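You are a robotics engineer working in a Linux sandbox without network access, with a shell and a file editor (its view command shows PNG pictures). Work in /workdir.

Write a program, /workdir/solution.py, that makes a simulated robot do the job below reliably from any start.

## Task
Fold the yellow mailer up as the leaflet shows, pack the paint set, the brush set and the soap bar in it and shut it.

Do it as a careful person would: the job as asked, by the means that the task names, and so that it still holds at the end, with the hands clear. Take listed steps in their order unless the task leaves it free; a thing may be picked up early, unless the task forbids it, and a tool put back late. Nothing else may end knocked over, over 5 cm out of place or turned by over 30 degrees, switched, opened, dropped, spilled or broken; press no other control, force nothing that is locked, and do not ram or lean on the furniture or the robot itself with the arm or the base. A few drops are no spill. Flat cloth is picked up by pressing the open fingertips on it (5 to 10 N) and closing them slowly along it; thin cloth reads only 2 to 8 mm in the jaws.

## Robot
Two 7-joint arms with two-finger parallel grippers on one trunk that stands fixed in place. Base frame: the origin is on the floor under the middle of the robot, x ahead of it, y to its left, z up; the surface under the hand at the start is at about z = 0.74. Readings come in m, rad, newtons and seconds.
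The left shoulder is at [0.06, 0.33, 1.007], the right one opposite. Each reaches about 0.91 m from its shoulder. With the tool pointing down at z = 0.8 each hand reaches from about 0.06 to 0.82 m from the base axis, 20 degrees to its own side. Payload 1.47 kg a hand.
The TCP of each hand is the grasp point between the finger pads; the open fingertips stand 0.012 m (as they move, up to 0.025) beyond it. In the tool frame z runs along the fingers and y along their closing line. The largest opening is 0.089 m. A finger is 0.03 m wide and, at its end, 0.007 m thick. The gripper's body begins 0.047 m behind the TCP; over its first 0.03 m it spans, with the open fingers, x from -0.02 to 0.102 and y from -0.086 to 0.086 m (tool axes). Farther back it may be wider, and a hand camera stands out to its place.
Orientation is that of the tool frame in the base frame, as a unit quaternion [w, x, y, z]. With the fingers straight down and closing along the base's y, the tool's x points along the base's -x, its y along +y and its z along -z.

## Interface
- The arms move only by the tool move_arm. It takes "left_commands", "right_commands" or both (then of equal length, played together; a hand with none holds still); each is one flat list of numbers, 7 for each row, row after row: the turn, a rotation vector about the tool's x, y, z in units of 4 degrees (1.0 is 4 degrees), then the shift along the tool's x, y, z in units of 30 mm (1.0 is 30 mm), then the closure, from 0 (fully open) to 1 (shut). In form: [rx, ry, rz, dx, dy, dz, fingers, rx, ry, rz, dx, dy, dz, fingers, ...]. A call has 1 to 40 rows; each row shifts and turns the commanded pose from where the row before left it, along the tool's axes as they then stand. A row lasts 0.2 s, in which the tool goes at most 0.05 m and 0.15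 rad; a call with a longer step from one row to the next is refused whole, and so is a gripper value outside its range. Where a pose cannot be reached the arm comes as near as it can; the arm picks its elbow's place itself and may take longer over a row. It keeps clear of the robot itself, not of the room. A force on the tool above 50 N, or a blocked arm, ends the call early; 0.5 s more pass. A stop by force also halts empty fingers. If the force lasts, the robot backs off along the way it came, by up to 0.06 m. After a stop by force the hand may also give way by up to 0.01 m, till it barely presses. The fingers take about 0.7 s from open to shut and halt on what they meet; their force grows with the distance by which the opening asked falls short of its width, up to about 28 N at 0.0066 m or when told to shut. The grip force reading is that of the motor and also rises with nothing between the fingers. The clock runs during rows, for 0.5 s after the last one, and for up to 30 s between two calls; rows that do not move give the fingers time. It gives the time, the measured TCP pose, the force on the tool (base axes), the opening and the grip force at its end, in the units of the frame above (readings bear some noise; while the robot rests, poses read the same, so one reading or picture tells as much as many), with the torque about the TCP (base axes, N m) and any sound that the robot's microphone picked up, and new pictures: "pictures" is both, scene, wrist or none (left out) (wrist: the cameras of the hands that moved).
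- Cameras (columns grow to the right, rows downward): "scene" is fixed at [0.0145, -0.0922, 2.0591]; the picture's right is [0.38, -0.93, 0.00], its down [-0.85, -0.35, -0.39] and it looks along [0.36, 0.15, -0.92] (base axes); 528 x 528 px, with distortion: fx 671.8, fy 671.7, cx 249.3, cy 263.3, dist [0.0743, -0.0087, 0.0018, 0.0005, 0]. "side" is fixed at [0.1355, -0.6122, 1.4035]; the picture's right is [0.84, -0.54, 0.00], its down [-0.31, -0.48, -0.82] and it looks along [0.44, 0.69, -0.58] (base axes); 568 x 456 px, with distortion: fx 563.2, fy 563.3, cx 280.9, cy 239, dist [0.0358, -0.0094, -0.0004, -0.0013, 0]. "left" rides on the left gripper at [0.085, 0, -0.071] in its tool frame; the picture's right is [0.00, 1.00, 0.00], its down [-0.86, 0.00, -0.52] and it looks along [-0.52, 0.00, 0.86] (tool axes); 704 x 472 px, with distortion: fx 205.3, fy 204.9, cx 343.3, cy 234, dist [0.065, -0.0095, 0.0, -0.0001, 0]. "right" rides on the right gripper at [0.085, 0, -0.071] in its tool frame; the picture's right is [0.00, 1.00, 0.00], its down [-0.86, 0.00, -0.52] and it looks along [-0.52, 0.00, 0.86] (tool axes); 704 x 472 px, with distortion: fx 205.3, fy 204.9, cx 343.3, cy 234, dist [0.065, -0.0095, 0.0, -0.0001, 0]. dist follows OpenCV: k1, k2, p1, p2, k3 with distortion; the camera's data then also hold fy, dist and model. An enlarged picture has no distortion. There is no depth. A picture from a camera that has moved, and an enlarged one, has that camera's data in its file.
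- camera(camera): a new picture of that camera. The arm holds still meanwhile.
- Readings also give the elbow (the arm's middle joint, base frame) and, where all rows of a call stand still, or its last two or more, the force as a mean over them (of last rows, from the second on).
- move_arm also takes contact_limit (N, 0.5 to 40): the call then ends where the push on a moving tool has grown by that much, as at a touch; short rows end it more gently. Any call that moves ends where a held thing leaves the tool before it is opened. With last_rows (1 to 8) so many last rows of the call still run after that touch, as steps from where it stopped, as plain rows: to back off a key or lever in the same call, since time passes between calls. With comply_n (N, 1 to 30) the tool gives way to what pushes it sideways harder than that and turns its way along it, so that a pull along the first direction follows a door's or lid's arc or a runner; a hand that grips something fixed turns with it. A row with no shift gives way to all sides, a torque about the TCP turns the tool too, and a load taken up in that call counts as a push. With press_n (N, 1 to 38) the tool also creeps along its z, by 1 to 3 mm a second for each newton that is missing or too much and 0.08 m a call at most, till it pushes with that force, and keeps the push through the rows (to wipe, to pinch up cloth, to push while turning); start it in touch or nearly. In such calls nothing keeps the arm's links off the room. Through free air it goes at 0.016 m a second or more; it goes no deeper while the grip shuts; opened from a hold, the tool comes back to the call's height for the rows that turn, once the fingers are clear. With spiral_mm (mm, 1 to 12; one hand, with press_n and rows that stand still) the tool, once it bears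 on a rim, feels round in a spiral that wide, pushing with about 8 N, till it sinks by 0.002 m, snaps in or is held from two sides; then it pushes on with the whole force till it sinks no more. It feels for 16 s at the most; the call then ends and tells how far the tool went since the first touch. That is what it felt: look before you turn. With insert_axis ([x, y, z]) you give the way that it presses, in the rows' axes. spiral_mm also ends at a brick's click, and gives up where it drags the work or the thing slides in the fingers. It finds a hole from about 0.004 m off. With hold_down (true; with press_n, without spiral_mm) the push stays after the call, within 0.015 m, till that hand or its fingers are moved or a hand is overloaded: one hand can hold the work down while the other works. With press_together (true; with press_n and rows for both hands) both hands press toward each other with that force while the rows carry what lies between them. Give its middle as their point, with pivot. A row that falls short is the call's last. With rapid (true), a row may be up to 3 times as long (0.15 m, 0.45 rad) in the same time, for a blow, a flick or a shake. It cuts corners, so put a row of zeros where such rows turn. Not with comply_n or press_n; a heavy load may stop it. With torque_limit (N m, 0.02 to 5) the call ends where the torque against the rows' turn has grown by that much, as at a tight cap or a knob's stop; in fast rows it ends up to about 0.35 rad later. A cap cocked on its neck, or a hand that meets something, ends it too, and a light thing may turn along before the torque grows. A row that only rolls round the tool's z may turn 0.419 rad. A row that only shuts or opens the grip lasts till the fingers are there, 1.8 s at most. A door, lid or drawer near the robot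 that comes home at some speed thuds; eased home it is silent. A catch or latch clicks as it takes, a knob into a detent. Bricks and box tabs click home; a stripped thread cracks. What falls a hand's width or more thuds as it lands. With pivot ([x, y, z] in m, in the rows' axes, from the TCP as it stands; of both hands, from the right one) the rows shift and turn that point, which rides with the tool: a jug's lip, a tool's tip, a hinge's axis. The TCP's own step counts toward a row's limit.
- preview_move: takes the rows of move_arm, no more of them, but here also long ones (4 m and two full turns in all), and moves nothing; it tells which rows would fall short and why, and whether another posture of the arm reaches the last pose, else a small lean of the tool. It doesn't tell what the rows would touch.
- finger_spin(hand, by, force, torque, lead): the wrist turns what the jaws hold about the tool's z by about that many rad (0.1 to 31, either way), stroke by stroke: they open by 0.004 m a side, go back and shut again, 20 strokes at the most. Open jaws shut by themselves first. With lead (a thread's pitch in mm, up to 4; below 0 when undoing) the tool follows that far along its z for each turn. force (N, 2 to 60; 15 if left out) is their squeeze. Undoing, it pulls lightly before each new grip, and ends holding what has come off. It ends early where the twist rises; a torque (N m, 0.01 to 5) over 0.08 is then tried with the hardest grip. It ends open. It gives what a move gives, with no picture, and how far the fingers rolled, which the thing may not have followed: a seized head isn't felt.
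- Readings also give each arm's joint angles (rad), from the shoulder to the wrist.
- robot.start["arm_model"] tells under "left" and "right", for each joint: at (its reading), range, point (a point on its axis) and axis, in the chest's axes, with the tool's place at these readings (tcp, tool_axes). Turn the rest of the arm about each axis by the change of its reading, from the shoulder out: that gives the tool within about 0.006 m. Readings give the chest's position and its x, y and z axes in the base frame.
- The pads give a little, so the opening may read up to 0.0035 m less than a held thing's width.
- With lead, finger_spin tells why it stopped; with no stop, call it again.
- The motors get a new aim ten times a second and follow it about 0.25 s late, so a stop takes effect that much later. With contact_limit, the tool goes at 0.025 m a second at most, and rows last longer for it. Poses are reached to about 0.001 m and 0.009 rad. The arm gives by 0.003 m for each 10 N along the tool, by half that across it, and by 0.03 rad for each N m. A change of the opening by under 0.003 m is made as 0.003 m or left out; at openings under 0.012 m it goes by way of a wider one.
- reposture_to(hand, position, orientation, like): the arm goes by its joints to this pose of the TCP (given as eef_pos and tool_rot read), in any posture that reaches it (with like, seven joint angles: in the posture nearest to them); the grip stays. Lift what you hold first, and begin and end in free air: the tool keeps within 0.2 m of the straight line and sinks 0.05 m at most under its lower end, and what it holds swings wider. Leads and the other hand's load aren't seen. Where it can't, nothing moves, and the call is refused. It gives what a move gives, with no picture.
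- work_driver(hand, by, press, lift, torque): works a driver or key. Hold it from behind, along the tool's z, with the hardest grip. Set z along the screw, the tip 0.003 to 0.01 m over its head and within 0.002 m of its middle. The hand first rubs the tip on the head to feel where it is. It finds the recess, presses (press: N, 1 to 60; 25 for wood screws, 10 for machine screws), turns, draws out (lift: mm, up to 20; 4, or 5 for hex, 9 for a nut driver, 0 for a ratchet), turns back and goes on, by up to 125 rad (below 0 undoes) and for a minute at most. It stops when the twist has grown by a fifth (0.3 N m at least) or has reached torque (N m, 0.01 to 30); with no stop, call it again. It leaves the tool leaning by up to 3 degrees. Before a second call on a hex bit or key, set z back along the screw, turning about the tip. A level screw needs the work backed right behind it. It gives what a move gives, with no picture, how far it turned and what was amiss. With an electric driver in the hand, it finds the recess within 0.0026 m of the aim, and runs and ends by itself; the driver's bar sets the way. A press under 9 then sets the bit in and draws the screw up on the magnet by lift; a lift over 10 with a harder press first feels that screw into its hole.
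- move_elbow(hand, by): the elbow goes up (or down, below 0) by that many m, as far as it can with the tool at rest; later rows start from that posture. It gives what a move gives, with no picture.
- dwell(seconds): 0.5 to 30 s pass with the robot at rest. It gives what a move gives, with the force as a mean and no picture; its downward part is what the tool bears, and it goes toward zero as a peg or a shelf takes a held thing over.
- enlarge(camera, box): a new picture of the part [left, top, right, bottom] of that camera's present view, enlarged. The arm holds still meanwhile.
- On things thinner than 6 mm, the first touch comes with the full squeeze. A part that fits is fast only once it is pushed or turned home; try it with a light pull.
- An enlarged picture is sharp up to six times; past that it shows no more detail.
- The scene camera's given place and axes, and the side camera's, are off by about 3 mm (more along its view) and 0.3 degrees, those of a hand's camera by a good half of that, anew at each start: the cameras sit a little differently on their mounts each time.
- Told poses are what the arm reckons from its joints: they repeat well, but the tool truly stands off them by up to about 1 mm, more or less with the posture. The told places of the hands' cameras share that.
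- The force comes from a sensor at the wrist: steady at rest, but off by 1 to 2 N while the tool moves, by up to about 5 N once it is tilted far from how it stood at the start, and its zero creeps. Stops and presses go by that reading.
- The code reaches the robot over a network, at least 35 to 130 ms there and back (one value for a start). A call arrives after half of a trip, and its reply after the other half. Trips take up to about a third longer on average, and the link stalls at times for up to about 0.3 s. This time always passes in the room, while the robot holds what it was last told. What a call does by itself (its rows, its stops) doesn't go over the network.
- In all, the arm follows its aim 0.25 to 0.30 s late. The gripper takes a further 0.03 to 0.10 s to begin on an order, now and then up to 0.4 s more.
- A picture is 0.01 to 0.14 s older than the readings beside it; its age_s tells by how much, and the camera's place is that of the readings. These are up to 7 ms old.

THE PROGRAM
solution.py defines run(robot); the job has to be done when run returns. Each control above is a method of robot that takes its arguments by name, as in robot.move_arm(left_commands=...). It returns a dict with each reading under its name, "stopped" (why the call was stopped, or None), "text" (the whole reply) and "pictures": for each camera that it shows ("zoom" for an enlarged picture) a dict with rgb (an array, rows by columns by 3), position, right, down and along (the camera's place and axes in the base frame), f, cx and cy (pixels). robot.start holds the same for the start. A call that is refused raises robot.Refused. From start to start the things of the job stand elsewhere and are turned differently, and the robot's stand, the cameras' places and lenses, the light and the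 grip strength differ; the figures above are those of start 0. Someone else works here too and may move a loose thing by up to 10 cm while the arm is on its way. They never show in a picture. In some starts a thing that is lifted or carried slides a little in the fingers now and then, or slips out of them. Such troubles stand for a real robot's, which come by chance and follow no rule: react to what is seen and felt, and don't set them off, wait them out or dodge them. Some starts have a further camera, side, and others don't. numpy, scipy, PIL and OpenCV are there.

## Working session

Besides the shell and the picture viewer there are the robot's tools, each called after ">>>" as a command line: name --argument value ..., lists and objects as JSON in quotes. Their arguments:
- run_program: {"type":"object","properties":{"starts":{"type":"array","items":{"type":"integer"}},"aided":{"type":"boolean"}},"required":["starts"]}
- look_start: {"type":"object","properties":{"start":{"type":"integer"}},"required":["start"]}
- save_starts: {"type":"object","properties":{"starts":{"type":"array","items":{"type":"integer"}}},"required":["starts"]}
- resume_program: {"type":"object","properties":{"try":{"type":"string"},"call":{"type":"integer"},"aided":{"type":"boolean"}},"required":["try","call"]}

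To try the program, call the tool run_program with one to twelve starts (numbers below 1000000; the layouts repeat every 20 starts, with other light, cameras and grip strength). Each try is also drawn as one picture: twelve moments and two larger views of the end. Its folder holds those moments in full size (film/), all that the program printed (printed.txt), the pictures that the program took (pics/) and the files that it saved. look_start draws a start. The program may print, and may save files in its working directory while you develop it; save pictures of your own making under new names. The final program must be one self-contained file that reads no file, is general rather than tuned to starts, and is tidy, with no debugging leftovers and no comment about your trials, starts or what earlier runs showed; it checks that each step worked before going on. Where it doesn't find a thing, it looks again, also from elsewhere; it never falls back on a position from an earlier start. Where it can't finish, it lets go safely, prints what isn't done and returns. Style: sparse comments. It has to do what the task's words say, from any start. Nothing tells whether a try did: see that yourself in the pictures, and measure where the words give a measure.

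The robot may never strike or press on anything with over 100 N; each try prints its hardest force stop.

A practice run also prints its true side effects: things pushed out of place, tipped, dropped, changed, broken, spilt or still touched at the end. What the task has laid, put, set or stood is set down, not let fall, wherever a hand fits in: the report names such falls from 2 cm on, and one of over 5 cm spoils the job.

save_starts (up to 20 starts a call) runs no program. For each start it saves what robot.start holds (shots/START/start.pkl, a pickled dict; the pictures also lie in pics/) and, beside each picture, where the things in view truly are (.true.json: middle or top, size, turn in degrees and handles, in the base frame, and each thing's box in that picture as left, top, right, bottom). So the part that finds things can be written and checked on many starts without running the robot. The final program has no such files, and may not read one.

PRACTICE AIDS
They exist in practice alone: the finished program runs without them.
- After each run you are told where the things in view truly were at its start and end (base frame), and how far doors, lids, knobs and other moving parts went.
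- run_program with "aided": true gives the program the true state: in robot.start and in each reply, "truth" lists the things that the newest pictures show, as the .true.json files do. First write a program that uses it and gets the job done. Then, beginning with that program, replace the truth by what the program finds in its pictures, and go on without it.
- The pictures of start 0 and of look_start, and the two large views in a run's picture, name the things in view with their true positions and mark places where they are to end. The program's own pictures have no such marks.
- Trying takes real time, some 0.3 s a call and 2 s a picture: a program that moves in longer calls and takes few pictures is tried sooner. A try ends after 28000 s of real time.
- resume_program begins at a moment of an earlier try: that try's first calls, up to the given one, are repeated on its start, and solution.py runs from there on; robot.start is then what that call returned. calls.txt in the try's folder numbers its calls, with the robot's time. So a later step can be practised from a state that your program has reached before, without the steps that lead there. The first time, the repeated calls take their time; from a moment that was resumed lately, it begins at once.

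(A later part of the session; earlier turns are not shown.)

```bash
cd /workdir; ls; cat src/core.py
```

```text
__pycache__
dev
mk
pics
runs
shots
solution.py
src
start0
state_ears.pkl
import re

import cv2
import numpy as np
from scipy.spatial.transform import Rotation

# Lengths are in mm and angles in degrees; the origin lies on the table top, under the base frame's z axis.
TABLE = np.array([0.0, 0.0, 0.74])
OPEN = 88.7
CARD = 2.6
X, Y, Z = np.eye(3)
DOWN = np.diag([-1.0, 1.0, -1.0])
SIDE = {"left": 1, "right": -1}
OTHER = {"left": "right", "right": "left"}


class Trouble(Exception):
    pass


def vec(*a):
    return np.array(a, float)


def unit(v):
    return v / np.linalg.norm(v)


def sin(a):
    return np.sin(np.radians(a))


def cos(a):
    return np.cos(np.radians(a))


def bearing(v):
    return np.degrees(np.arctan2(v[1], v[0]))


def wrap(a, period=360):
    return (a + period / 2) % period - period / 2


def turn(axis, angle):
    return Rotation.from_rotvec(unit(axis) * np.radians(angle)).as_matrix()


def steps(a, b, size):
    return np.linspace(a, b, max(1, int(np.ceil(abs(b - a) / size))) + 1)[1:]


def aim(along, camera):
    """Tool axes with the fingers pointing along one direction and the camera toward another."""
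    z = unit(along)
    x = unit(camera - z * (camera @ z))
    return np.column_stack([x, np.cross(z, x), z])


def swing(along):
    axis = np.cross(-Z, along)
    size = np.linalg.norm(axis)
    return turn(axis, np.degrees(np.arctan2(size, -along[2]))) if size > 1e-9 else np.eye(3)


def finger_reach(gap):
    return np.sqrt(55 ** 2 - (max(gap, 0) / 2 - 8.9) ** 2) - 30


class Pose:
    """A frame; for a hand, the point between its fingertips and the opening."""

    def __init__(self, p, R=np.eye(3), gap=None):
        self.p, self.R, self.gap = np.array(p, float), R, gap

    def __matmul__(self, other):
        if isinstance(other, Pose):
            return Pose(self.p + self.R @ other.p, self.R @ other.R, other.gap)
        return np.asarray(other, float) @ self.R.T + self.p

    def inverse(self):
        return Pose(-self.R.T @ self.p, self.R.T)

    def moved(self, by):
        return Pose(self.p + by, self.R, self.gap)

    def back(self, by):
        return self.moved(-by * self.R[:, 2])

    def opened(self, gap):
        return Pose(self.p, self.R, gap)

    def tcp(self):
        return self.p - self.R[:, 2] * finger_reach(self.gap)

    @property
    def heading(self):
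        return bearing(self.R[:, 0])


def about(point, axis, angle):
    R = turn(axis, angle)
    return Pose(point - R @ point, R)


def flat(x, y, heading):
    return Pose([x, y, 0], turn(Z, heading))


class Arms:
    def __init__(self, robot):
        self.robot = robot
        self.last = dict(robot.start)
        self.aimed = {h: self.pose(h) for h in SIDE}
        self.holding = set()

    def pose(self, hand):
        w, x, y, z = self.last[hand + "_tool_rot"]
        R = Rotation.from_quat([x, y, z, w]).as_matrix()
        gap = min(self.gap(hand), OPEN)
        return Pose((self.last[hand + "_eef_pos"] - TABLE) * 1e3 + R[:, 2] * finger_reach(gap), R, gap)

    def gap(self, hand):
        return self.last[hand + "_finger_gap"] * 1e3

    def force(self, hand):
        return np.array(self.last[hand + "_ft_force"])

    def call(self, name, **arguments):
        reply = getattr(self.robot, name)(**arguments)
        self.last.update(reply)
        return reply

    def go(self, speed=200, spin=40, rest=0, options=None, **paths):
        """Runs the hands through lists of poses together; returns why it was stopped, if it was."""
        paths = {h: p if isinstance(p, list) else [p] for h, p in paths.items()}
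        trail = {h: [self.aimed[h]] for h in paths}
        for i in range(max(map(len, paths.values()))):
            legs, count = {}, 1
            for h, path in paths.items():
                a, b = trail[h][-1], path[min(i, len(path) - 1)]
                b = b.opened(a.gap) if b.gap is None else b
                legs[h] = a, b, Rotation.from_matrix(a.R.T @ b.R).as_rotvec()
                angle = np.linalg.norm(legs[h][2])
                way = np.linalg.norm(b.tcp() - a.tcp())
                count = max(count, int(np.ceil(max(way / speed, np.degrees(angle) / spin) * 5 - 1e-6)))
            for h, (a, b, rv) in legs.items():
                for t in np.arange(1, count + 1) / count:
                    R = a.R @ Rotation.from_rotvec(rv * t).as_matrix()
                    trail[h].append(Pose(a.p + (b.p - a.p) * t, R, a.gap + (b.gap - a.gap) * t))
        for poses in trail.values():
            poses += poses[-1:] * rest
        done, total = 0, len(poses) - 1
        while done < total:
            part = {h: [self.aimed[h]] + t[done + 1:done + 41] for h, t in trail.items()}
            rows = {h + "_commands": [x for a, b in zip(t, t[1:]) for x in self.row(a, b)] for h, t in part.items()}
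            stopped = self.call("move_arm", **rows, **(options or {}))["stopped"]
            for h, t in part.items():
                self.aimed[h] = t[-1]
            self.log(paths, stopped)
            if not stopped:
                done += 40
                continue
            for h in part:
                self.aimed[h] = self.pose(h)
            lost = re.search(r"row (\d+) \((\w+) hand\): the held thing left", stopped)
            if not lost and options and "contact_limit" in options and "passed its limit" not in stopped:
                return stopped
            if not lost or lost[2] in self.holding:
                raise Trouble(stopped)
            # Resting fingers that come off the card also count as a lost hold.
            done += int(lost[1]) - 1
            for h, t in trail.items():
                t[done] = self.aimed[h]
        return None

    def log(self, hands, stopped):
        pass

    @staticmethod
    def row(a, b):
        rv = np.degrees(Rotation.from_matrix(a.R.T @ b.R).as_rotvec()) / 4
        shift = a.R.T @ (b.tcp() - a.tcp()) / 30
        return [float(x) for x in (*rv, *shift, np.clip(1 - b.gap / OPEN, 0, 1))]

    @staticmethod
    def roll_of(hand, pose, wrist=0.0):
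        """The roll about the fingers, counted so that the last joint is near the given angle."""
        roll = bearing(-(swing(pose.R[:, 2]).T @ pose.R)[:, 0])
        middle = bearing(pose.back(270).p - vec(60, 330 * SIDE[hand], 0)) + (178 + np.degrees(wrist)) * SIDE[hand]
        return middle + wrap(roll - middle)

    def route(self, hand, goal, height):
        """Poses up to a safe height, over to above the goal and down to it."""
        a = self.aimed[hand]
        goal = goal.opened(a.gap) if goal.gap is None else goal
        p, q = (vec(*t.p[:2], max(t.p[2], height)) for t in (a, goal))
        r0, r1 = self.roll_of(hand, a, self.last[hand + "_joint angles"][6]), self.roll_of(hand, goal)
        path = [Pose(p, a.R, a.gap)]
        for t in steps(0, 1, 1 / (1 + abs(r1 - r0) // 45)):
            R = swing(unit(a.R[:, 2] * (1 - t) + goal.R[:, 2] * t)) @ turn(Z, r0 + (r1 - r0) * t) @ DOWN
            path.append(Pose(p + (q - p) * t, R, a.gap + (goal.gap - a.gap) * t))
        return path + [goal]

    def travel(self, hand, goal, height=150):
        return self.go(speed=240, spin=42, **{hand: self.route(hand, goal, height)})

    def dwell(self, seconds):
        self.call("dwell", seconds=seconds)
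```

```bash
cd /workdir; cat src/fold.py; cat src/dev.py; cat mk; for i in 1 2 3; do echo "#### x$i"; cat /tmp/x$i.py; done
```

```text
FRONT = vec(-61.5, 0, CARD / 2)
BACK = vec(61.5, 0, CARD / 2)


def front_grip(angle, v, height=33, lean=0, gap=0, side=-1):
    """A hand astride the front wall, in the mailer's frame."""
    up = -X * cos(angle) + Z * sin(angle)
    return Pose(FRONT + up * height + Y * v, aim(-up * cos(lean) - side * Y * sin(lean), side * Y), gap)


def back_grip(angle, gap=0):
    """The left hand astride the back wall's corner, over the ear, in the mailer's frame."""
    up = X * cos(angle) + Z * sin(angle)
    return Pose(BACK + up * 57 + Y * 77, aim(-Y * cos(14) - up * sin(14), up), gap)


def pitched(angle):
    return about(vec(-61.5, 0, 0), -Y, angle)


def leading(R, toward):
    """How far the corner of the shut fingertips stands out in a direction."""
    return np.abs(toward @ R[:, :2]) @ [16, 7]


def ear_push(side, end, angle, wall=80):
    """Shut fingertips against an ear's outer face; end is -1 at the front wall and 1 at the back wall."""
    up = end * X * cos(wall) + Z * sin(wall)
    inward = -end * X * sin(wall) + Z * cos(wall)
    along = side * Y * cos(angle) + inward * sin(angle)
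    outer = side * Y * sin(angle) - inward * cos(angle)
    R = aim(-Z - side * Y * 0.8 + X * max(end, 0) * min(angle + 20, 120) / 300, side * Y)
    touch = vec(end * 61.5, side * 90.3, CARD / 2) + up * 17 + along * 45
    return Pose(touch + outer * (leading(R, outer) + CARD / 2), R, 0)


def floor_hold(side):
    return Pose([-8, 32 * side, CARD], aim(-Z - side * Y * 0.15, side * Y), 60)


def side_jaws(side, inner, lean, gap):
    """Jaws across a side wall; inner is the inner finger's tip, as (outward, up) from the floor's crease."""
    out = side * Y
    across = out * cos(lean) - Z * sin(lean)
    tip = vec(-6, 93 * side, CARD / 2) + out * inner[0] + Z * inner[1]
    return Pose(tip + across * gap / 2, aim(-out * sin(lean) - Z * cos(lean), -X), gap)


def side_raise(side, angle):
    lean = np.interp(angle, [20, 90], [55, 45])
    return side_jaws(side, (120 * cos(angle) + 7 * sin(angle), 120 * sin(angle) - 7 * cos(angle)), lean, 0)


def side_roll(side, angle):
    lean = np.interp(angle, [60, 90, 120, 150, 175], [45, 30, 15, 5, 0])
    reach = 50
    lift = CARD / 2 + 7 * max(0, cos(angle - lean + 0) * (angle < 90 + lean)) * (angle < 60) * cos(angle * 1.5)
    inner = (-7 * sin(angle / 2) - reach * sin(angle) + lift * cos(angle), 63 + 7 * cos(angle / 2) + reach * cos(angle) + lift * sin(angle))
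    outer = np.interp(angle, [60, 90], [10, 1.5])
    return side_jaws(side, inner, lean, max(0, outer - inner[0]) / cos(lean))


import pickle
np.set_printoptions(precision=1, suppress=True, linewidth=200)
def _log(s, hands, stopped):
    s.ncalls = getattr(s, 'ncalls', 0)
    for h in hands:
        m = s.pose(h); a = s.aimed[h]; e = m.tcp() - a.tcp(); ea = np.degrees(Rotation.from_matrix(a.R.T @ m.R).magnitude())
        if VERB[0] or stopped or np.linalg.norm(e) > 12 or ea > 4:
            print(f" #{NC[0]} t{s.last['clock']:.0f} {h[0]} {m.p} e{e} a{ea:.1f} F{s.force(h)} T{np.array(s.last[h+'_torque'])*10} g{s.gap(h):.1f} {(stopped or '')[:110]}")
VERB = [False]; NC = [0]; TR = {}
Arms.log = _log
_call = Arms.call
def _c(s, name, **kw):
    NC[0] += 1; r = _call(s, name, **kw); _take(r); return r
def _take(r):
    for t in r.get('truth') or []: TR[t['name'].replace('yellow mailer ', '')] = t
Arms.call = _c
def truth(arms, tag='', cams='scene'):
    keep = {k: v for k, v in TR.items() if 'now' not in v}; TR.clear(); TR.update(keep)
    for c in cams.split(','): arms.call('camera', camera=c)
    sh = lambda n: ''.join(w[0] for w in n.split()) if ' ' in n else n
    m = TR['yellow mailer']; c = (np.array(m['centre']) - TABLE) * 1e3
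    print('==', tag, f'#{NC[0]}', c, m['yaw'] + 90, m['tilt'], ' '.join(f"{sh(n)}:{t['now']:.0f}" for n, t in sorted(TR.items()) if 'now' in t))
    return flat(c[0], c[1], m['yaw'] + 90)
def keep(arms, name, **more):
    pickle.dump(dict(aimed={h: (p.p, p.R, p.gap) for h, p in arms.aimed.items()}, n=NC[0], **{k: (v.p, v.R, v.gap) if isinstance(v, Pose) else v for k, v in more.items()}), open(f'/workdir/state_{name}.pkl', 'wb'))
    print('kept', name, 'at call', NC[0])
def run(robot):
    A = Arms(robot)
    try: trial(A)
    except Trouble as e: print('TROUBLE', e); truth(A, 'end', 'scene')
#!/bin/bash
cd /workdir; cat src/core.py src/fold.py src/dev.py - > solution.py; python3 -m py_compile solution.py
#### x1
def run(robot):
    A = Arms(robot); edge = 273
    A.go(left=Pose([350, 330, 300], aim(-Z, -Y)), right=Pose([350, -280, 300], aim(-Z, Y)), speed=240)
    box = truth(A, 'start')
    hold = Pose([25, 40, CARD], aim(-Z - X * .2, X), 70)
    A.travel('left', (box @ hold).moved(Z * 8))
    VERB[0] = True
    A.go(left=(box @ hold).moved(-Z * 3.5), speed=25, rest=1)
    box = flat(edge + 124.5 - 32, 20, 0)
    A.go(left=(box @ hold).moved(-Z * 3.5), speed=60, spin=15, rest=1)
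    box = truth(A, 'dragged')
    def scoop(a, push, gap):
        R = front_grip(65, 0).R; n = X * sin(65) + Z * cos(65)
        rim = FRONT + 63 * (-X * cos(a) + Z * sin(a)) - Y * 45
        return box @ Pose(rim + R[:, 2] * 24 + n * (gap / 2 + push), R, gap)
    A.travel('right', scoop(0, -14, 80).back(40), 120)
    A.go(right=scoop(0, -14, 80), speed=80)
    A.go(right=scoop(0, 2, 80), speed=25)
    A.go(right=[scoop(a, 2, 80 - a * .8) for a in steps(0, 30, 5)], speed=40)
    truth(A, '30')
    A.go(right=[scoop(a, 1, 80 - a * .8) for a in steps(30, 65, 5)], speed=40)
    truth(A, '65')
    A.go(right=box @ front_grip(65, -45, gap=8), speed=30)
    A.go(right=box @ front_grip(65, -45), rest=3)
    A.go(left=A.aimed['left'].moved(Z * 30), speed=60)
    A.travel('left', Pose([450, 330, 250], aim(-Z, X), 40))
    box = truth(A, 'gripped')
    box = flat(edge + 145, 20, 0).moved(Z * 1.5)
    A.go(right=box @ front_grip(65, -45), speed=80)
    A.go(right=[box @ front_grip(a, -45) for a in steps(65, 136, 7)], speed=80)
    truth(A, '136')
    for i in range(4):
        A.dwell(30); print(A.last['right_torque'], A.force('right'))
    VERB[0] = False
    A.go(right=[box @ front_grip(t, -45) for t in steps(136, 80, 7)], speed=80, rest=2)
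    truth(A, '80')
#### x2
def trial(A):
    A.aimed['right'].gap = 0
    box = flat(421, 18, 0)
    grip = box.inverse() @ A.aimed['right']; print(grip.p)
    hinge = box @ FRONT
    def hang(p): return Pose(Z * 362.5 * sin(p)) @ about(hinge, Y, p) @ box
    F0 = A.force('right')
    A.go(right=[hang(p) @ about(FRONT, Y, -p * .3) @ grip for p in steps(0, 28, 4)], speed=120)
    print(A.force('right') - F0)
    truth(A, 'hang'); up = hang(28)
    print(TR['back wall']['centre'], up @ vec(93, 0, 1.3), TR['yellow mailer']['centre'], up.p)
    VERB[0] = True
    A.travel('left', (up @ back_grip(0, 50)).back(100), 200)
    A.call('camera', camera='left')
    A.go(left=up @ back_grip(0, 50), speed=80)
    A.call('camera', camera='left'); truth(A, 'astride', 'side')
    A.go(left=up @ back_grip(0, 0), rest=4)
    print(A.last['text'][-300:])
    truth(A, 'gripped', 'side')
    # lower together, folding the back wall
    A.go(right=[hang(p) @ about(FRONT, Y, -p * .3) @ grip for p in steps(28, 0, 3)], left=[hang(p) @ back_grip((28 - p) * 2.8) for p in steps(28, 0, 3)], speed=100)
    truth(A, 'down', 'side')
    A.go(right=A.aimed['right'].opened(30), rest=1)
    A.go(right=A.aimed['right'].back(60))
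    A.travel('right', Pose([380, -300, 200], aim(-Z, Y), 30))
    truth(A, 'free', 'side')
    print(A.last['left_joint angles'])
    A.go(left=[box @ pitched((a - 78) * .15) @ back_grip(a) for a in steps(78, 136, 6)], speed=100)
    print(A.last['left_joint angles'])
    truth(A, '136', 'side')
    A.dwell(25)
    A.go(left=[box @ pitched(max(0, a - 90) * .18) @ back_grip(a) for a in steps(136, 88, 6)], speed=100)
    A.go(left=A.aimed['left'].opened(40), rest=1)
    A.go(left=A.aimed['left'].back(100))
    truth(A, 'done', 'side,scene')
#### x3
def take_front(A, box, hand, angle=82):
    k = SIDE[hand]
    A.travel(hand, box @ front_grip(angle, 42 * k, lean=12, gap=40, side=k).back(50), 130)
    A.go(**{hand: box @ front_grip(angle, 42 * k, lean=12, gap=40, side=k)}, speed=120)
    A.go(**{hand: box @ front_grip(angle, 42 * k, lean=12, side=k)}, rest=3)
def leave(A, hand, by=60, gap=30):
    A.go(**{hand: A.aimed[hand].opened(gap)}, rest=1)
    A.go(**{hand: A.aimed[hand].back(by)})
def ears(A, box, hand, most):
    k = SIDE[hand]
    for end in (1, -1):
        first = box @ ear_push(k, end, -20)
        A.travel(hand, first.back(60), 110)
        A.go(**{hand: [first] + [box @ ear_push(k, end, a) for a in steps(-20, most[end], 12)]}, speed=70, rest=10)
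        truth(A, f'ear{end}', 'side')
        A.go(**{hand: [box @ ear_push(k, end, most[end] - 30), (box @ ear_push(k, end, most[end] - 30)).back(70)]}, speed=100)
def trial(A):
    box = flat(422, 20, 0)
    take_front(A, box, 'right')
    ears(A, box, 'left', {1: 165, -1: 152})
    A.travel('left', Pose([400, 280, 170], aim(-Z, Y), 0), 130)
    box = truth(A, 'left ears', 'side,scene')
    leave(A, 'right')
    A.travel('right', Pose([400, -250, 170], aim(-Z, -Y), 0), 130)
    take_front(A, box, 'left')
    ears(A, box, 'right', {1: 165, -1: 152})
    A.travel('right', Pose([400, -300, 170], aim(-Z, -Y), 0), 130)
    box = truth(A, 'right ears', 'side,scene')
    keep(A, 'ears')
    grip = box.inverse() @ A.aimed['left']
    for k in (-1, 1):
        rolls = [box @ about(vec(0, 93 * k, 0), -k * X, a) @ grip for a in np.linspace(0, 64, 9)]
        A.go(left=rolls[1:], speed=120, rest=3)
        truth(A, f'rolled{k}', 'side,scene')
        A.go(left=rolls[::-1][1:], speed=120)
    truth(A, 'back', 'side,scene')
    leave(A, 'left')
    A.travel('left', Pose([400, 280, 170], aim(-Z, Y), 0), 130)
    truth(A, 'free', 'side,scene')
```

```bash
cd /workdir; cat dev/model.py; cat dev/show.py; cat dev/top.py; cat dev/log; ls runs* 2>/dev/null | head -50; ls
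```

```text
import pickle, numpy as np, cv2
from scipy.spatial.transform import Rotation as Rot
from scipy.optimize import least_squares
exec(open('/workdir/dev/lib.py').read())
def rect(u0, u1, v0, v1): return [(u0, v0), (u1, v0), (u1, v1), (u0, v1)]
def blank():
    P = {'floor': (None, None, None, rect(-61.5, 61.5, -93, 93)),
         'front': ('floor', -61.5, (-1, 0), rect(-124.5, -61.5, -90.5, 90.5)),
         'back': ('floor', 61.5, (1, 0), rect(61.5, 124.5, -90.5, 90.5)),
         'lid': ('back', 124.5, (1, 0), rect(124.5, 244, -82.7, 82.7)),
         'tuck': ('lid', 244, (1, 0), [(244, -77.2), (281, -77.2), (295, -71.3), (301, -57.2), (301, 57.2), (295, 71.3), (281, 77.2), (244, 77.2)])}
    ear = [(65, 90.3), (122, 90.3), (120, 122), (106.5, 147), (65, 147)]
    wing = [(128, 82.7), (238, 82.7), (218.5, 135.5), (178, 135.5), (160, 121), (141, 107), (130.5, 92)]
    for n, k in (('L', 1), ('R', -1)):
        m = lambda q, j=1: [(j * u, k * v) for u, v in q]
        P['fear' + n] = ('front', 90.3 * k, (0, k), m(ear, -1)); P['bear' + n] = ('back', 90.3 * k, (0, k), m(ear))
        P['outer' + n] = ('floor', 93 * k, (0, k), m(rect(-62.8, 62.8, 93, 156)))
        P['top' + n] = ('outer' + n, 156 * k, (0, k), m(rect(-60, 60, 156, 163)))
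        P['inner' + n] = ('top' + n, 163 * k, (0, k), m([(-58.5, 163), (58.5, 163), (55.5, 225), (-55.5, 225)]))
        P['wing' + n] = ('lid', 82.7 * k, (0, k), m(wing))
    return P
BL = blank()
def fold(a):
    T = {}; out = {}
    for n, (par, at, o, poly) in BL.items():
        M = np.eye(4)
        if par:
            o = np.array([*o, 0.]); h = np.abs(o) * at + [0, 0, 1.3]; R = Rot.from_rotvec(np.cross(o, [0, 0, 1]) * np.radians(a.get(n, 0))).as_matrix()
            M[:3, :3] = R; M[:3, 3] = h - R @ h; M = T[par] @ M
        T[n] = M; out[n] = np.array([(u, v, 1.3) for u, v in poly]) @ M[:3, :3].T + M[:3, 3]
    return T, out
def samples(step=3):
    S = {}
    for n, (_, _, _, poly) in BL.items():
        q = np.array(poly, 'f4'); lo, hi = q.min(0), q.max(0)
        G = [(u, v) for u in np.arange(lo[0], hi[0], step) for v in np.arange(lo[1], hi[1], step) if cv2.pointPolygonTest(q, (float(u), float(v)), False) >= 0]
        for p0, p1 in zip(q, np.roll(q, -1, 0)): G += [tuple(p0 + (p1 - p0) * t) for t in np.linspace(0, 1, int(np.linalg.norm(p1 - p0) / 2) + 2)]
        S[n] = np.array([(u, v, 1.3) for u, v in G])
    return S
SM = samples()
def gripper(gap):
    """boxes in the frame of the midpoint between the tips (mm)"""
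    t = tipz(1 - gap / 88.7); h = gap / 2; B = {}
    for k in (1, -1):
        y = lambda a, b: sorted((k * a, k * b))
        B[f'pad{k}'] = (-16, 16, *y(h, h + 7), -40, 0); B[f'rib{k}'] = (-8, 8, *y(h + 7, h + 14), -44, -8)
        B[f'link{k}'] = (-16, 16, *y(h, (h + 14 + 52 + h * .77) / 2), -61, -44); B[f'knuck{k}'] = (-20, 20, *y(min(h, 20), 52 + h * .77), -70 - t - 15, -61)
    B['body'] = (-27, 27, -52, 52, -t - 100, -t - 47); B['body2'] = (-38, 38, -45, 45, -t - 160, -t - 100)
    B['wrist'] = (-48, 48, -48, 48, -t - 280, -t - 160)
    B['cam'] = (75, 107, -16, 16, -t - 100, -t - 66); B['stalk'] = (35, 95, -12, 12, -t - 130, -t - 95); B['box'] = (-60, -35, -25, 25, -t - 122, -t - 82)
    return B
def corners(b): return np.array([(x, y, z) for x in b[0:2] for y in b[2:4] for z in b[4:6]])
def sdist(b, Q):
    lo = np.array(b[0::2]); hi = np.array(b[1::2]); d = np.maximum(lo - Q, Q - hi)
    return np.linalg.norm(np.maximum(d, 0), axis=1) + np.minimum(d.max(1), 0)
def clear(tip, R, gap, a, M=np.eye(4), lim=12, skip=()):
    """clearances of gripper parts from panels and table; tip in mm, M moves the mailer"""
    T, _ = fold(a); res = []
    for g, b in gripper(gap).items():
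        z = (corners(b) @ R.T + tip)[:, 2].min()
        res.append((z, g, 'table'))
        for n, S in SM.items():
            W = M @ T[n]; res.append((sdist(b, (S @ W[:3, :3].T + W[:3, 3] - tip) @ R).min() - 1.3, g, n))
    return ' '.join(f'{g}/{n}:{d:.0f}' for d, g, n in sorted(res) if d < lim and not any(g.startswith(s) for s in skip))
def between(t1, R1, g1, t2, R2, g2):
    best = (1e9,)
    for n2, b2 in gripper(g2).items():
        Q = np.stack(np.meshgrid(*[np.linspace(b2[2 * i], b2[2 * i + 1], 6) for i in range(3)]), -1).reshape(-1, 3) @ R2.T + t2
        for n1, b1 in gripper(g1).items(): best = min(best, (round(sdist(b1, (Q - t1) @ R1).min()), n1, n2))
    return best
AM = pickle.load(open('/workdir/shots/0/start.pkl', 'rb'))['arm_model']
def fk(h, q):
    m = AM[h]; R = np.eye(3); p = np.zeros(3); pts = []
    for a, c, d in zip(m['axis'], m['point'], q - np.array(m['at'])):
        pts.append(R @ c + p); Q = Rot.from_rotvec(np.array(a) / np.linalg.norm(a) * d).as_matrix(); p = p + R @ (c - Q @ c); R = R @ Q
    return R @ m['tcp'] + p + [0, 0, 1.007], R @ np.array(m['tool_axes']).T, np.array(pts) + [0, 0, 1.007]
def ik(h, p, R, q0=None):
    m = AM[h]; q0 = np.array(m['at']) if q0 is None else q0; lo, hi = np.array(m['range']).T
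    def f(q):
        P, Q, _ = fk(h, q); return np.r_[P - p, .2 * Rot.from_matrix(Q @ R.T).as_rotvec(), .002 * (q - q0)]
    r = least_squares(f, np.clip(q0, lo + 1e-3, hi - 1e-3), bounds=(lo, hi), max_nfev=60)
    return r.x, np.linalg.norm(r.fun[:6]) * 1e3
def hom(R=np.eye(3), about=(0, 0, 0), shift=(0, 0, 0)):
    M = np.eye(4); M[:3, :3] = R; M[:3, 3] = np.array(about) - R @ about + shift; return M
import sys,glob
from PIL import Image
# show.py RUNNO [pattern] [cols] [size] : montage of a run's pictures -> /tmp/a.png
d=sorted(glob.glob(f'/workdir/runs/{int(sys.argv[1]):03d}_*'))
fs=[]
for x in d:
  for p in (sys.argv[2] if len(sys.argv)>2 else '*zoom').split(','): fs+=sorted(glob.glob(f'{x}/pics/{p}.png'))
c=int(sys.argv[3]) if len(sys.argv)>3 else 3; S=int(sys.argv[4]) if len(sys.argv)>4 else 440
if len(sys.argv)>5: fs=eval('fs['+sys.argv[5]+']')
ims=[Image.open(f).convert('RGB') for f in fs]
ims=[i.resize((S,int(S*i.height/i.width)),Image.LANCZOS) for i in ims]; H=max(i.height for i in ims)
W=Image.new('RGB',(S*min(c,len(ims)),H*((len(ims)+c-1)//c)))
for k,i in enumerate(ims): W.paste(i,(k%c*S,k//c*H))
W.save('/tmp/a.png'); print([f.split('/')[-1][:-4] for f in fs])
import pickle,numpy as np,cv2
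from PIL import Image
def proj(p,X):
    d=X-p['position']; z=d@p['along']; x=(d@p['right'])/z; y=(d@p['down'])/z
    k=p.get('dist',np.zeros(5)); r=x*x+y*y; f=1+k[0]*r+k[1]*r*r
    return p['f']*(x*f+2*k[2]*x*y+k[3]*(r+2*x*x))+p['cx'],p.get('fy',p['f'])*(y*f+k[2]*(r+2*y*y)+2*k[3]*x*y)+p['cy']
xs=np.arange(1.05,0.0,-.004);ys=np.arange(.65,-.65,-.004)
X=np.stack([xs[:,None]+0*ys,ys+0*xs[:,None],.74+0*xs[:,None]+0*ys],-1)
T=[]
for s in range(20):
    p=pickle.load(open(f'shots/{s}/start.pkl','rb'))['pictures']['scene']
    x,y=proj(p,X); o=cv2.remap(p['rgb'],x.astype('f4'),y.astype('f4'),cv2.INTER_LINEAR)
    for u in (.2,.4,.6,.8): cv2.line(o,(0,int((1.05-u)/.004)),(400,int((1.05-u)/.004)),(255,0,0),1)
    cv2.line(o,(162,0),(162,400),(255,0,0),1); cv2.putText(o,str(s),(2,20),0,.7,(255,255,0),2); T.append(o)
Image.fromarray(np.vstack([np.hstack(T[i:i+5]) for i in range(0,20,5)])).save('/tmp/a.png')
#!/bin/bash
cd /workdir; cat $(ls -d runs/${1:-*}_* | tail -1)/printed.txt
002_start2
003_start2
004_start2
005_start2
006_start2
007_start2
008_start2
009_start2
010_start2
011_start2
012_start2
013_start2
014_start2
015_start2
016_start0
017_start0
018_start0
019_start0
020_start0
021_start0
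022_start0
023_start0
024_start0
__pycache__
dev
mk
pics
runs
shots
solution.py
src
start0
state_ears.pkl
```

View /workdir/start0/pics/000_scene.png

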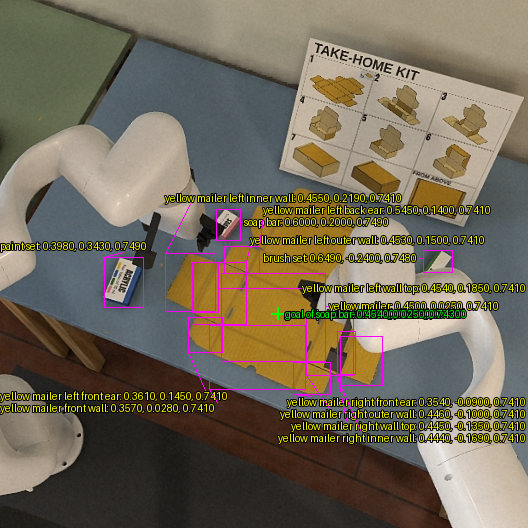

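```bash
cd /workdir; dev/log 024 | cut -c1-220 | tail -40; ls runs/024_start0 runs/024_start0/pics; cat runs/024_start0/calls.txt | tail -50 | cut -c1-100
```

```text
== ear1 #6 [428.  11.   7.] -4.0 3 bw:84 fw:83 lbe:140 lfe:-0 liw:1 llw:5 low:-2 lwt:1 lid:-0 rfe:-0 row:2
== ear-1 #10 [422.  19.   5.] 0.0 2 bw:74 fw:82 lbe:78 lfe:150 liw:1 llw:1 low:-2 lwt:1 rfe:-0 row:2 rwt:0
== left ears #14 [422.  19.   5.] 0.0 2 bw:74 fw:82 lbe:78 lfe:82 lid:-0 rbe:-0 rfe:-0 riw:0 rlw:0 row:2 rwt:0
== ear1 #23 [424.  19.   2.] 0.0 0 bw:68 fw:82 lbe:78 lfe:82 low:0 lid:-0 rbe:148 rfe:-0 rlw:1 row:0 rwt:0
== ear-1 #27 [423.  18.   2.] 0.0 0 bw:68 fw:82 lbe:78 lfe:82 low:0 lwt:1 rbe:82 rfe:151 riw:0 row:0 rwt:0
== right ears #31 [423.  19.   2.] 0.0 0 bw:68 fw:82 lbe:78 lfe:82 liw:1 low:0 lwt:1 lid:-0 rbe:82 rfe:83 row:0
kept ears at call 31
== rolled-1 #34 [423. -33.  86.] 1.0 64 bw:68 fw:81 lbe:78 lfe:82 liw:1 low:0 lwt:1 rbe:81 rfe:83 row:63 rwt:1
 #36 t293 l [356.  110.5  64.1] e[  0.1 -10.3   6.2] a6.9 F[-1.3  1.5  0.7] T[-0.2 -0.2  0.7] g2.7 stopped in row 9 (left hand): the force on the tool passed its limit at 50 N (the readings are from after the 
TROUBLE stopped in row 9 (left hand): the force on the tool passed its limit at 50 N (the readings are from after the stop); the commanded pose is now the measured one
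== end #37 [422.  60.  81.] -1.0 57 bw:68 fw:81 lbe:77 lfe:82 liw:1 low:56 lwt:1 lid:-1 rbe:80 rfe:82 row:28
runs/024_start0:
calls.txt
film
film.png
pics
printed.txt
solution.py

runs/024_start0/pics:
070_side.json
070_side.png
075_side.json
075_side.png
078_side.json
078_side.png
079_scene.json
079_scene.png
089_side.json
089_side.png
093_side.json
093_side.png
097_side.json
097_side.png
098_scene.json
098_scene.png
100_side.json
100_side.png
101_scene.json
101_scene.png
104_scene.json
104_scene.png
35 168.5 s camera
36 173.9 s move_arm
37 174.0 s camera
38 176.2 s move_arm
39 177.2 s move_arm
40 179.6 s move_arm
41 179.7 s camera
42 182.7 s move_arm
43 182.8 s camera
44 208.4 s dwell
45 210.7 s move_arm
46 212.2 s move_arm
47 213.3 s move_arm
48 219.2 s move_arm
49 220.4 s move_arm
50 222.4 s move_arm
51 228.2 s move_arm
52 235.0 s move_arm
53 235.1 s camera
54 237.0 s move_arm
55 238.7 s move_arm
56 245.3 s move_arm
57 245.4 s camera
58 247.4 s move_arm
59 249.6 s move_arm
60 249.7 s camera
61 249.8 s camera
62 251.2 s move_arm
63 252.2 s move_arm
64 254.2 s move_arm
65 256.2 s move_arm
66 257.4 s move_arm
67 259.2 s move_arm
68 261.5 s move_arm
69 268.3 s move_arm
70 268.4 s camera
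71 270.3 s move_arm
72 272.8 s move_arm
73 279.5 s move_arm
74 279.5 s camera
75 281.3 s move_arm
76 283.5 s move_arm
77 283.6 s camera
78 283.7 s camera
79 286.6 s move_arm
80 286.6 s camera
81 286.7 s camera
82 289.2 s move_arm
83 292.6 s move_arm
84 292.7 s camera
```

```bash
cd /workdir; python3 dev/show.py 24 '078_side,079_scene,089_side,100_side' 2 560
```

```text
['078_side', '079_scene', '089_side', '100_side']
```

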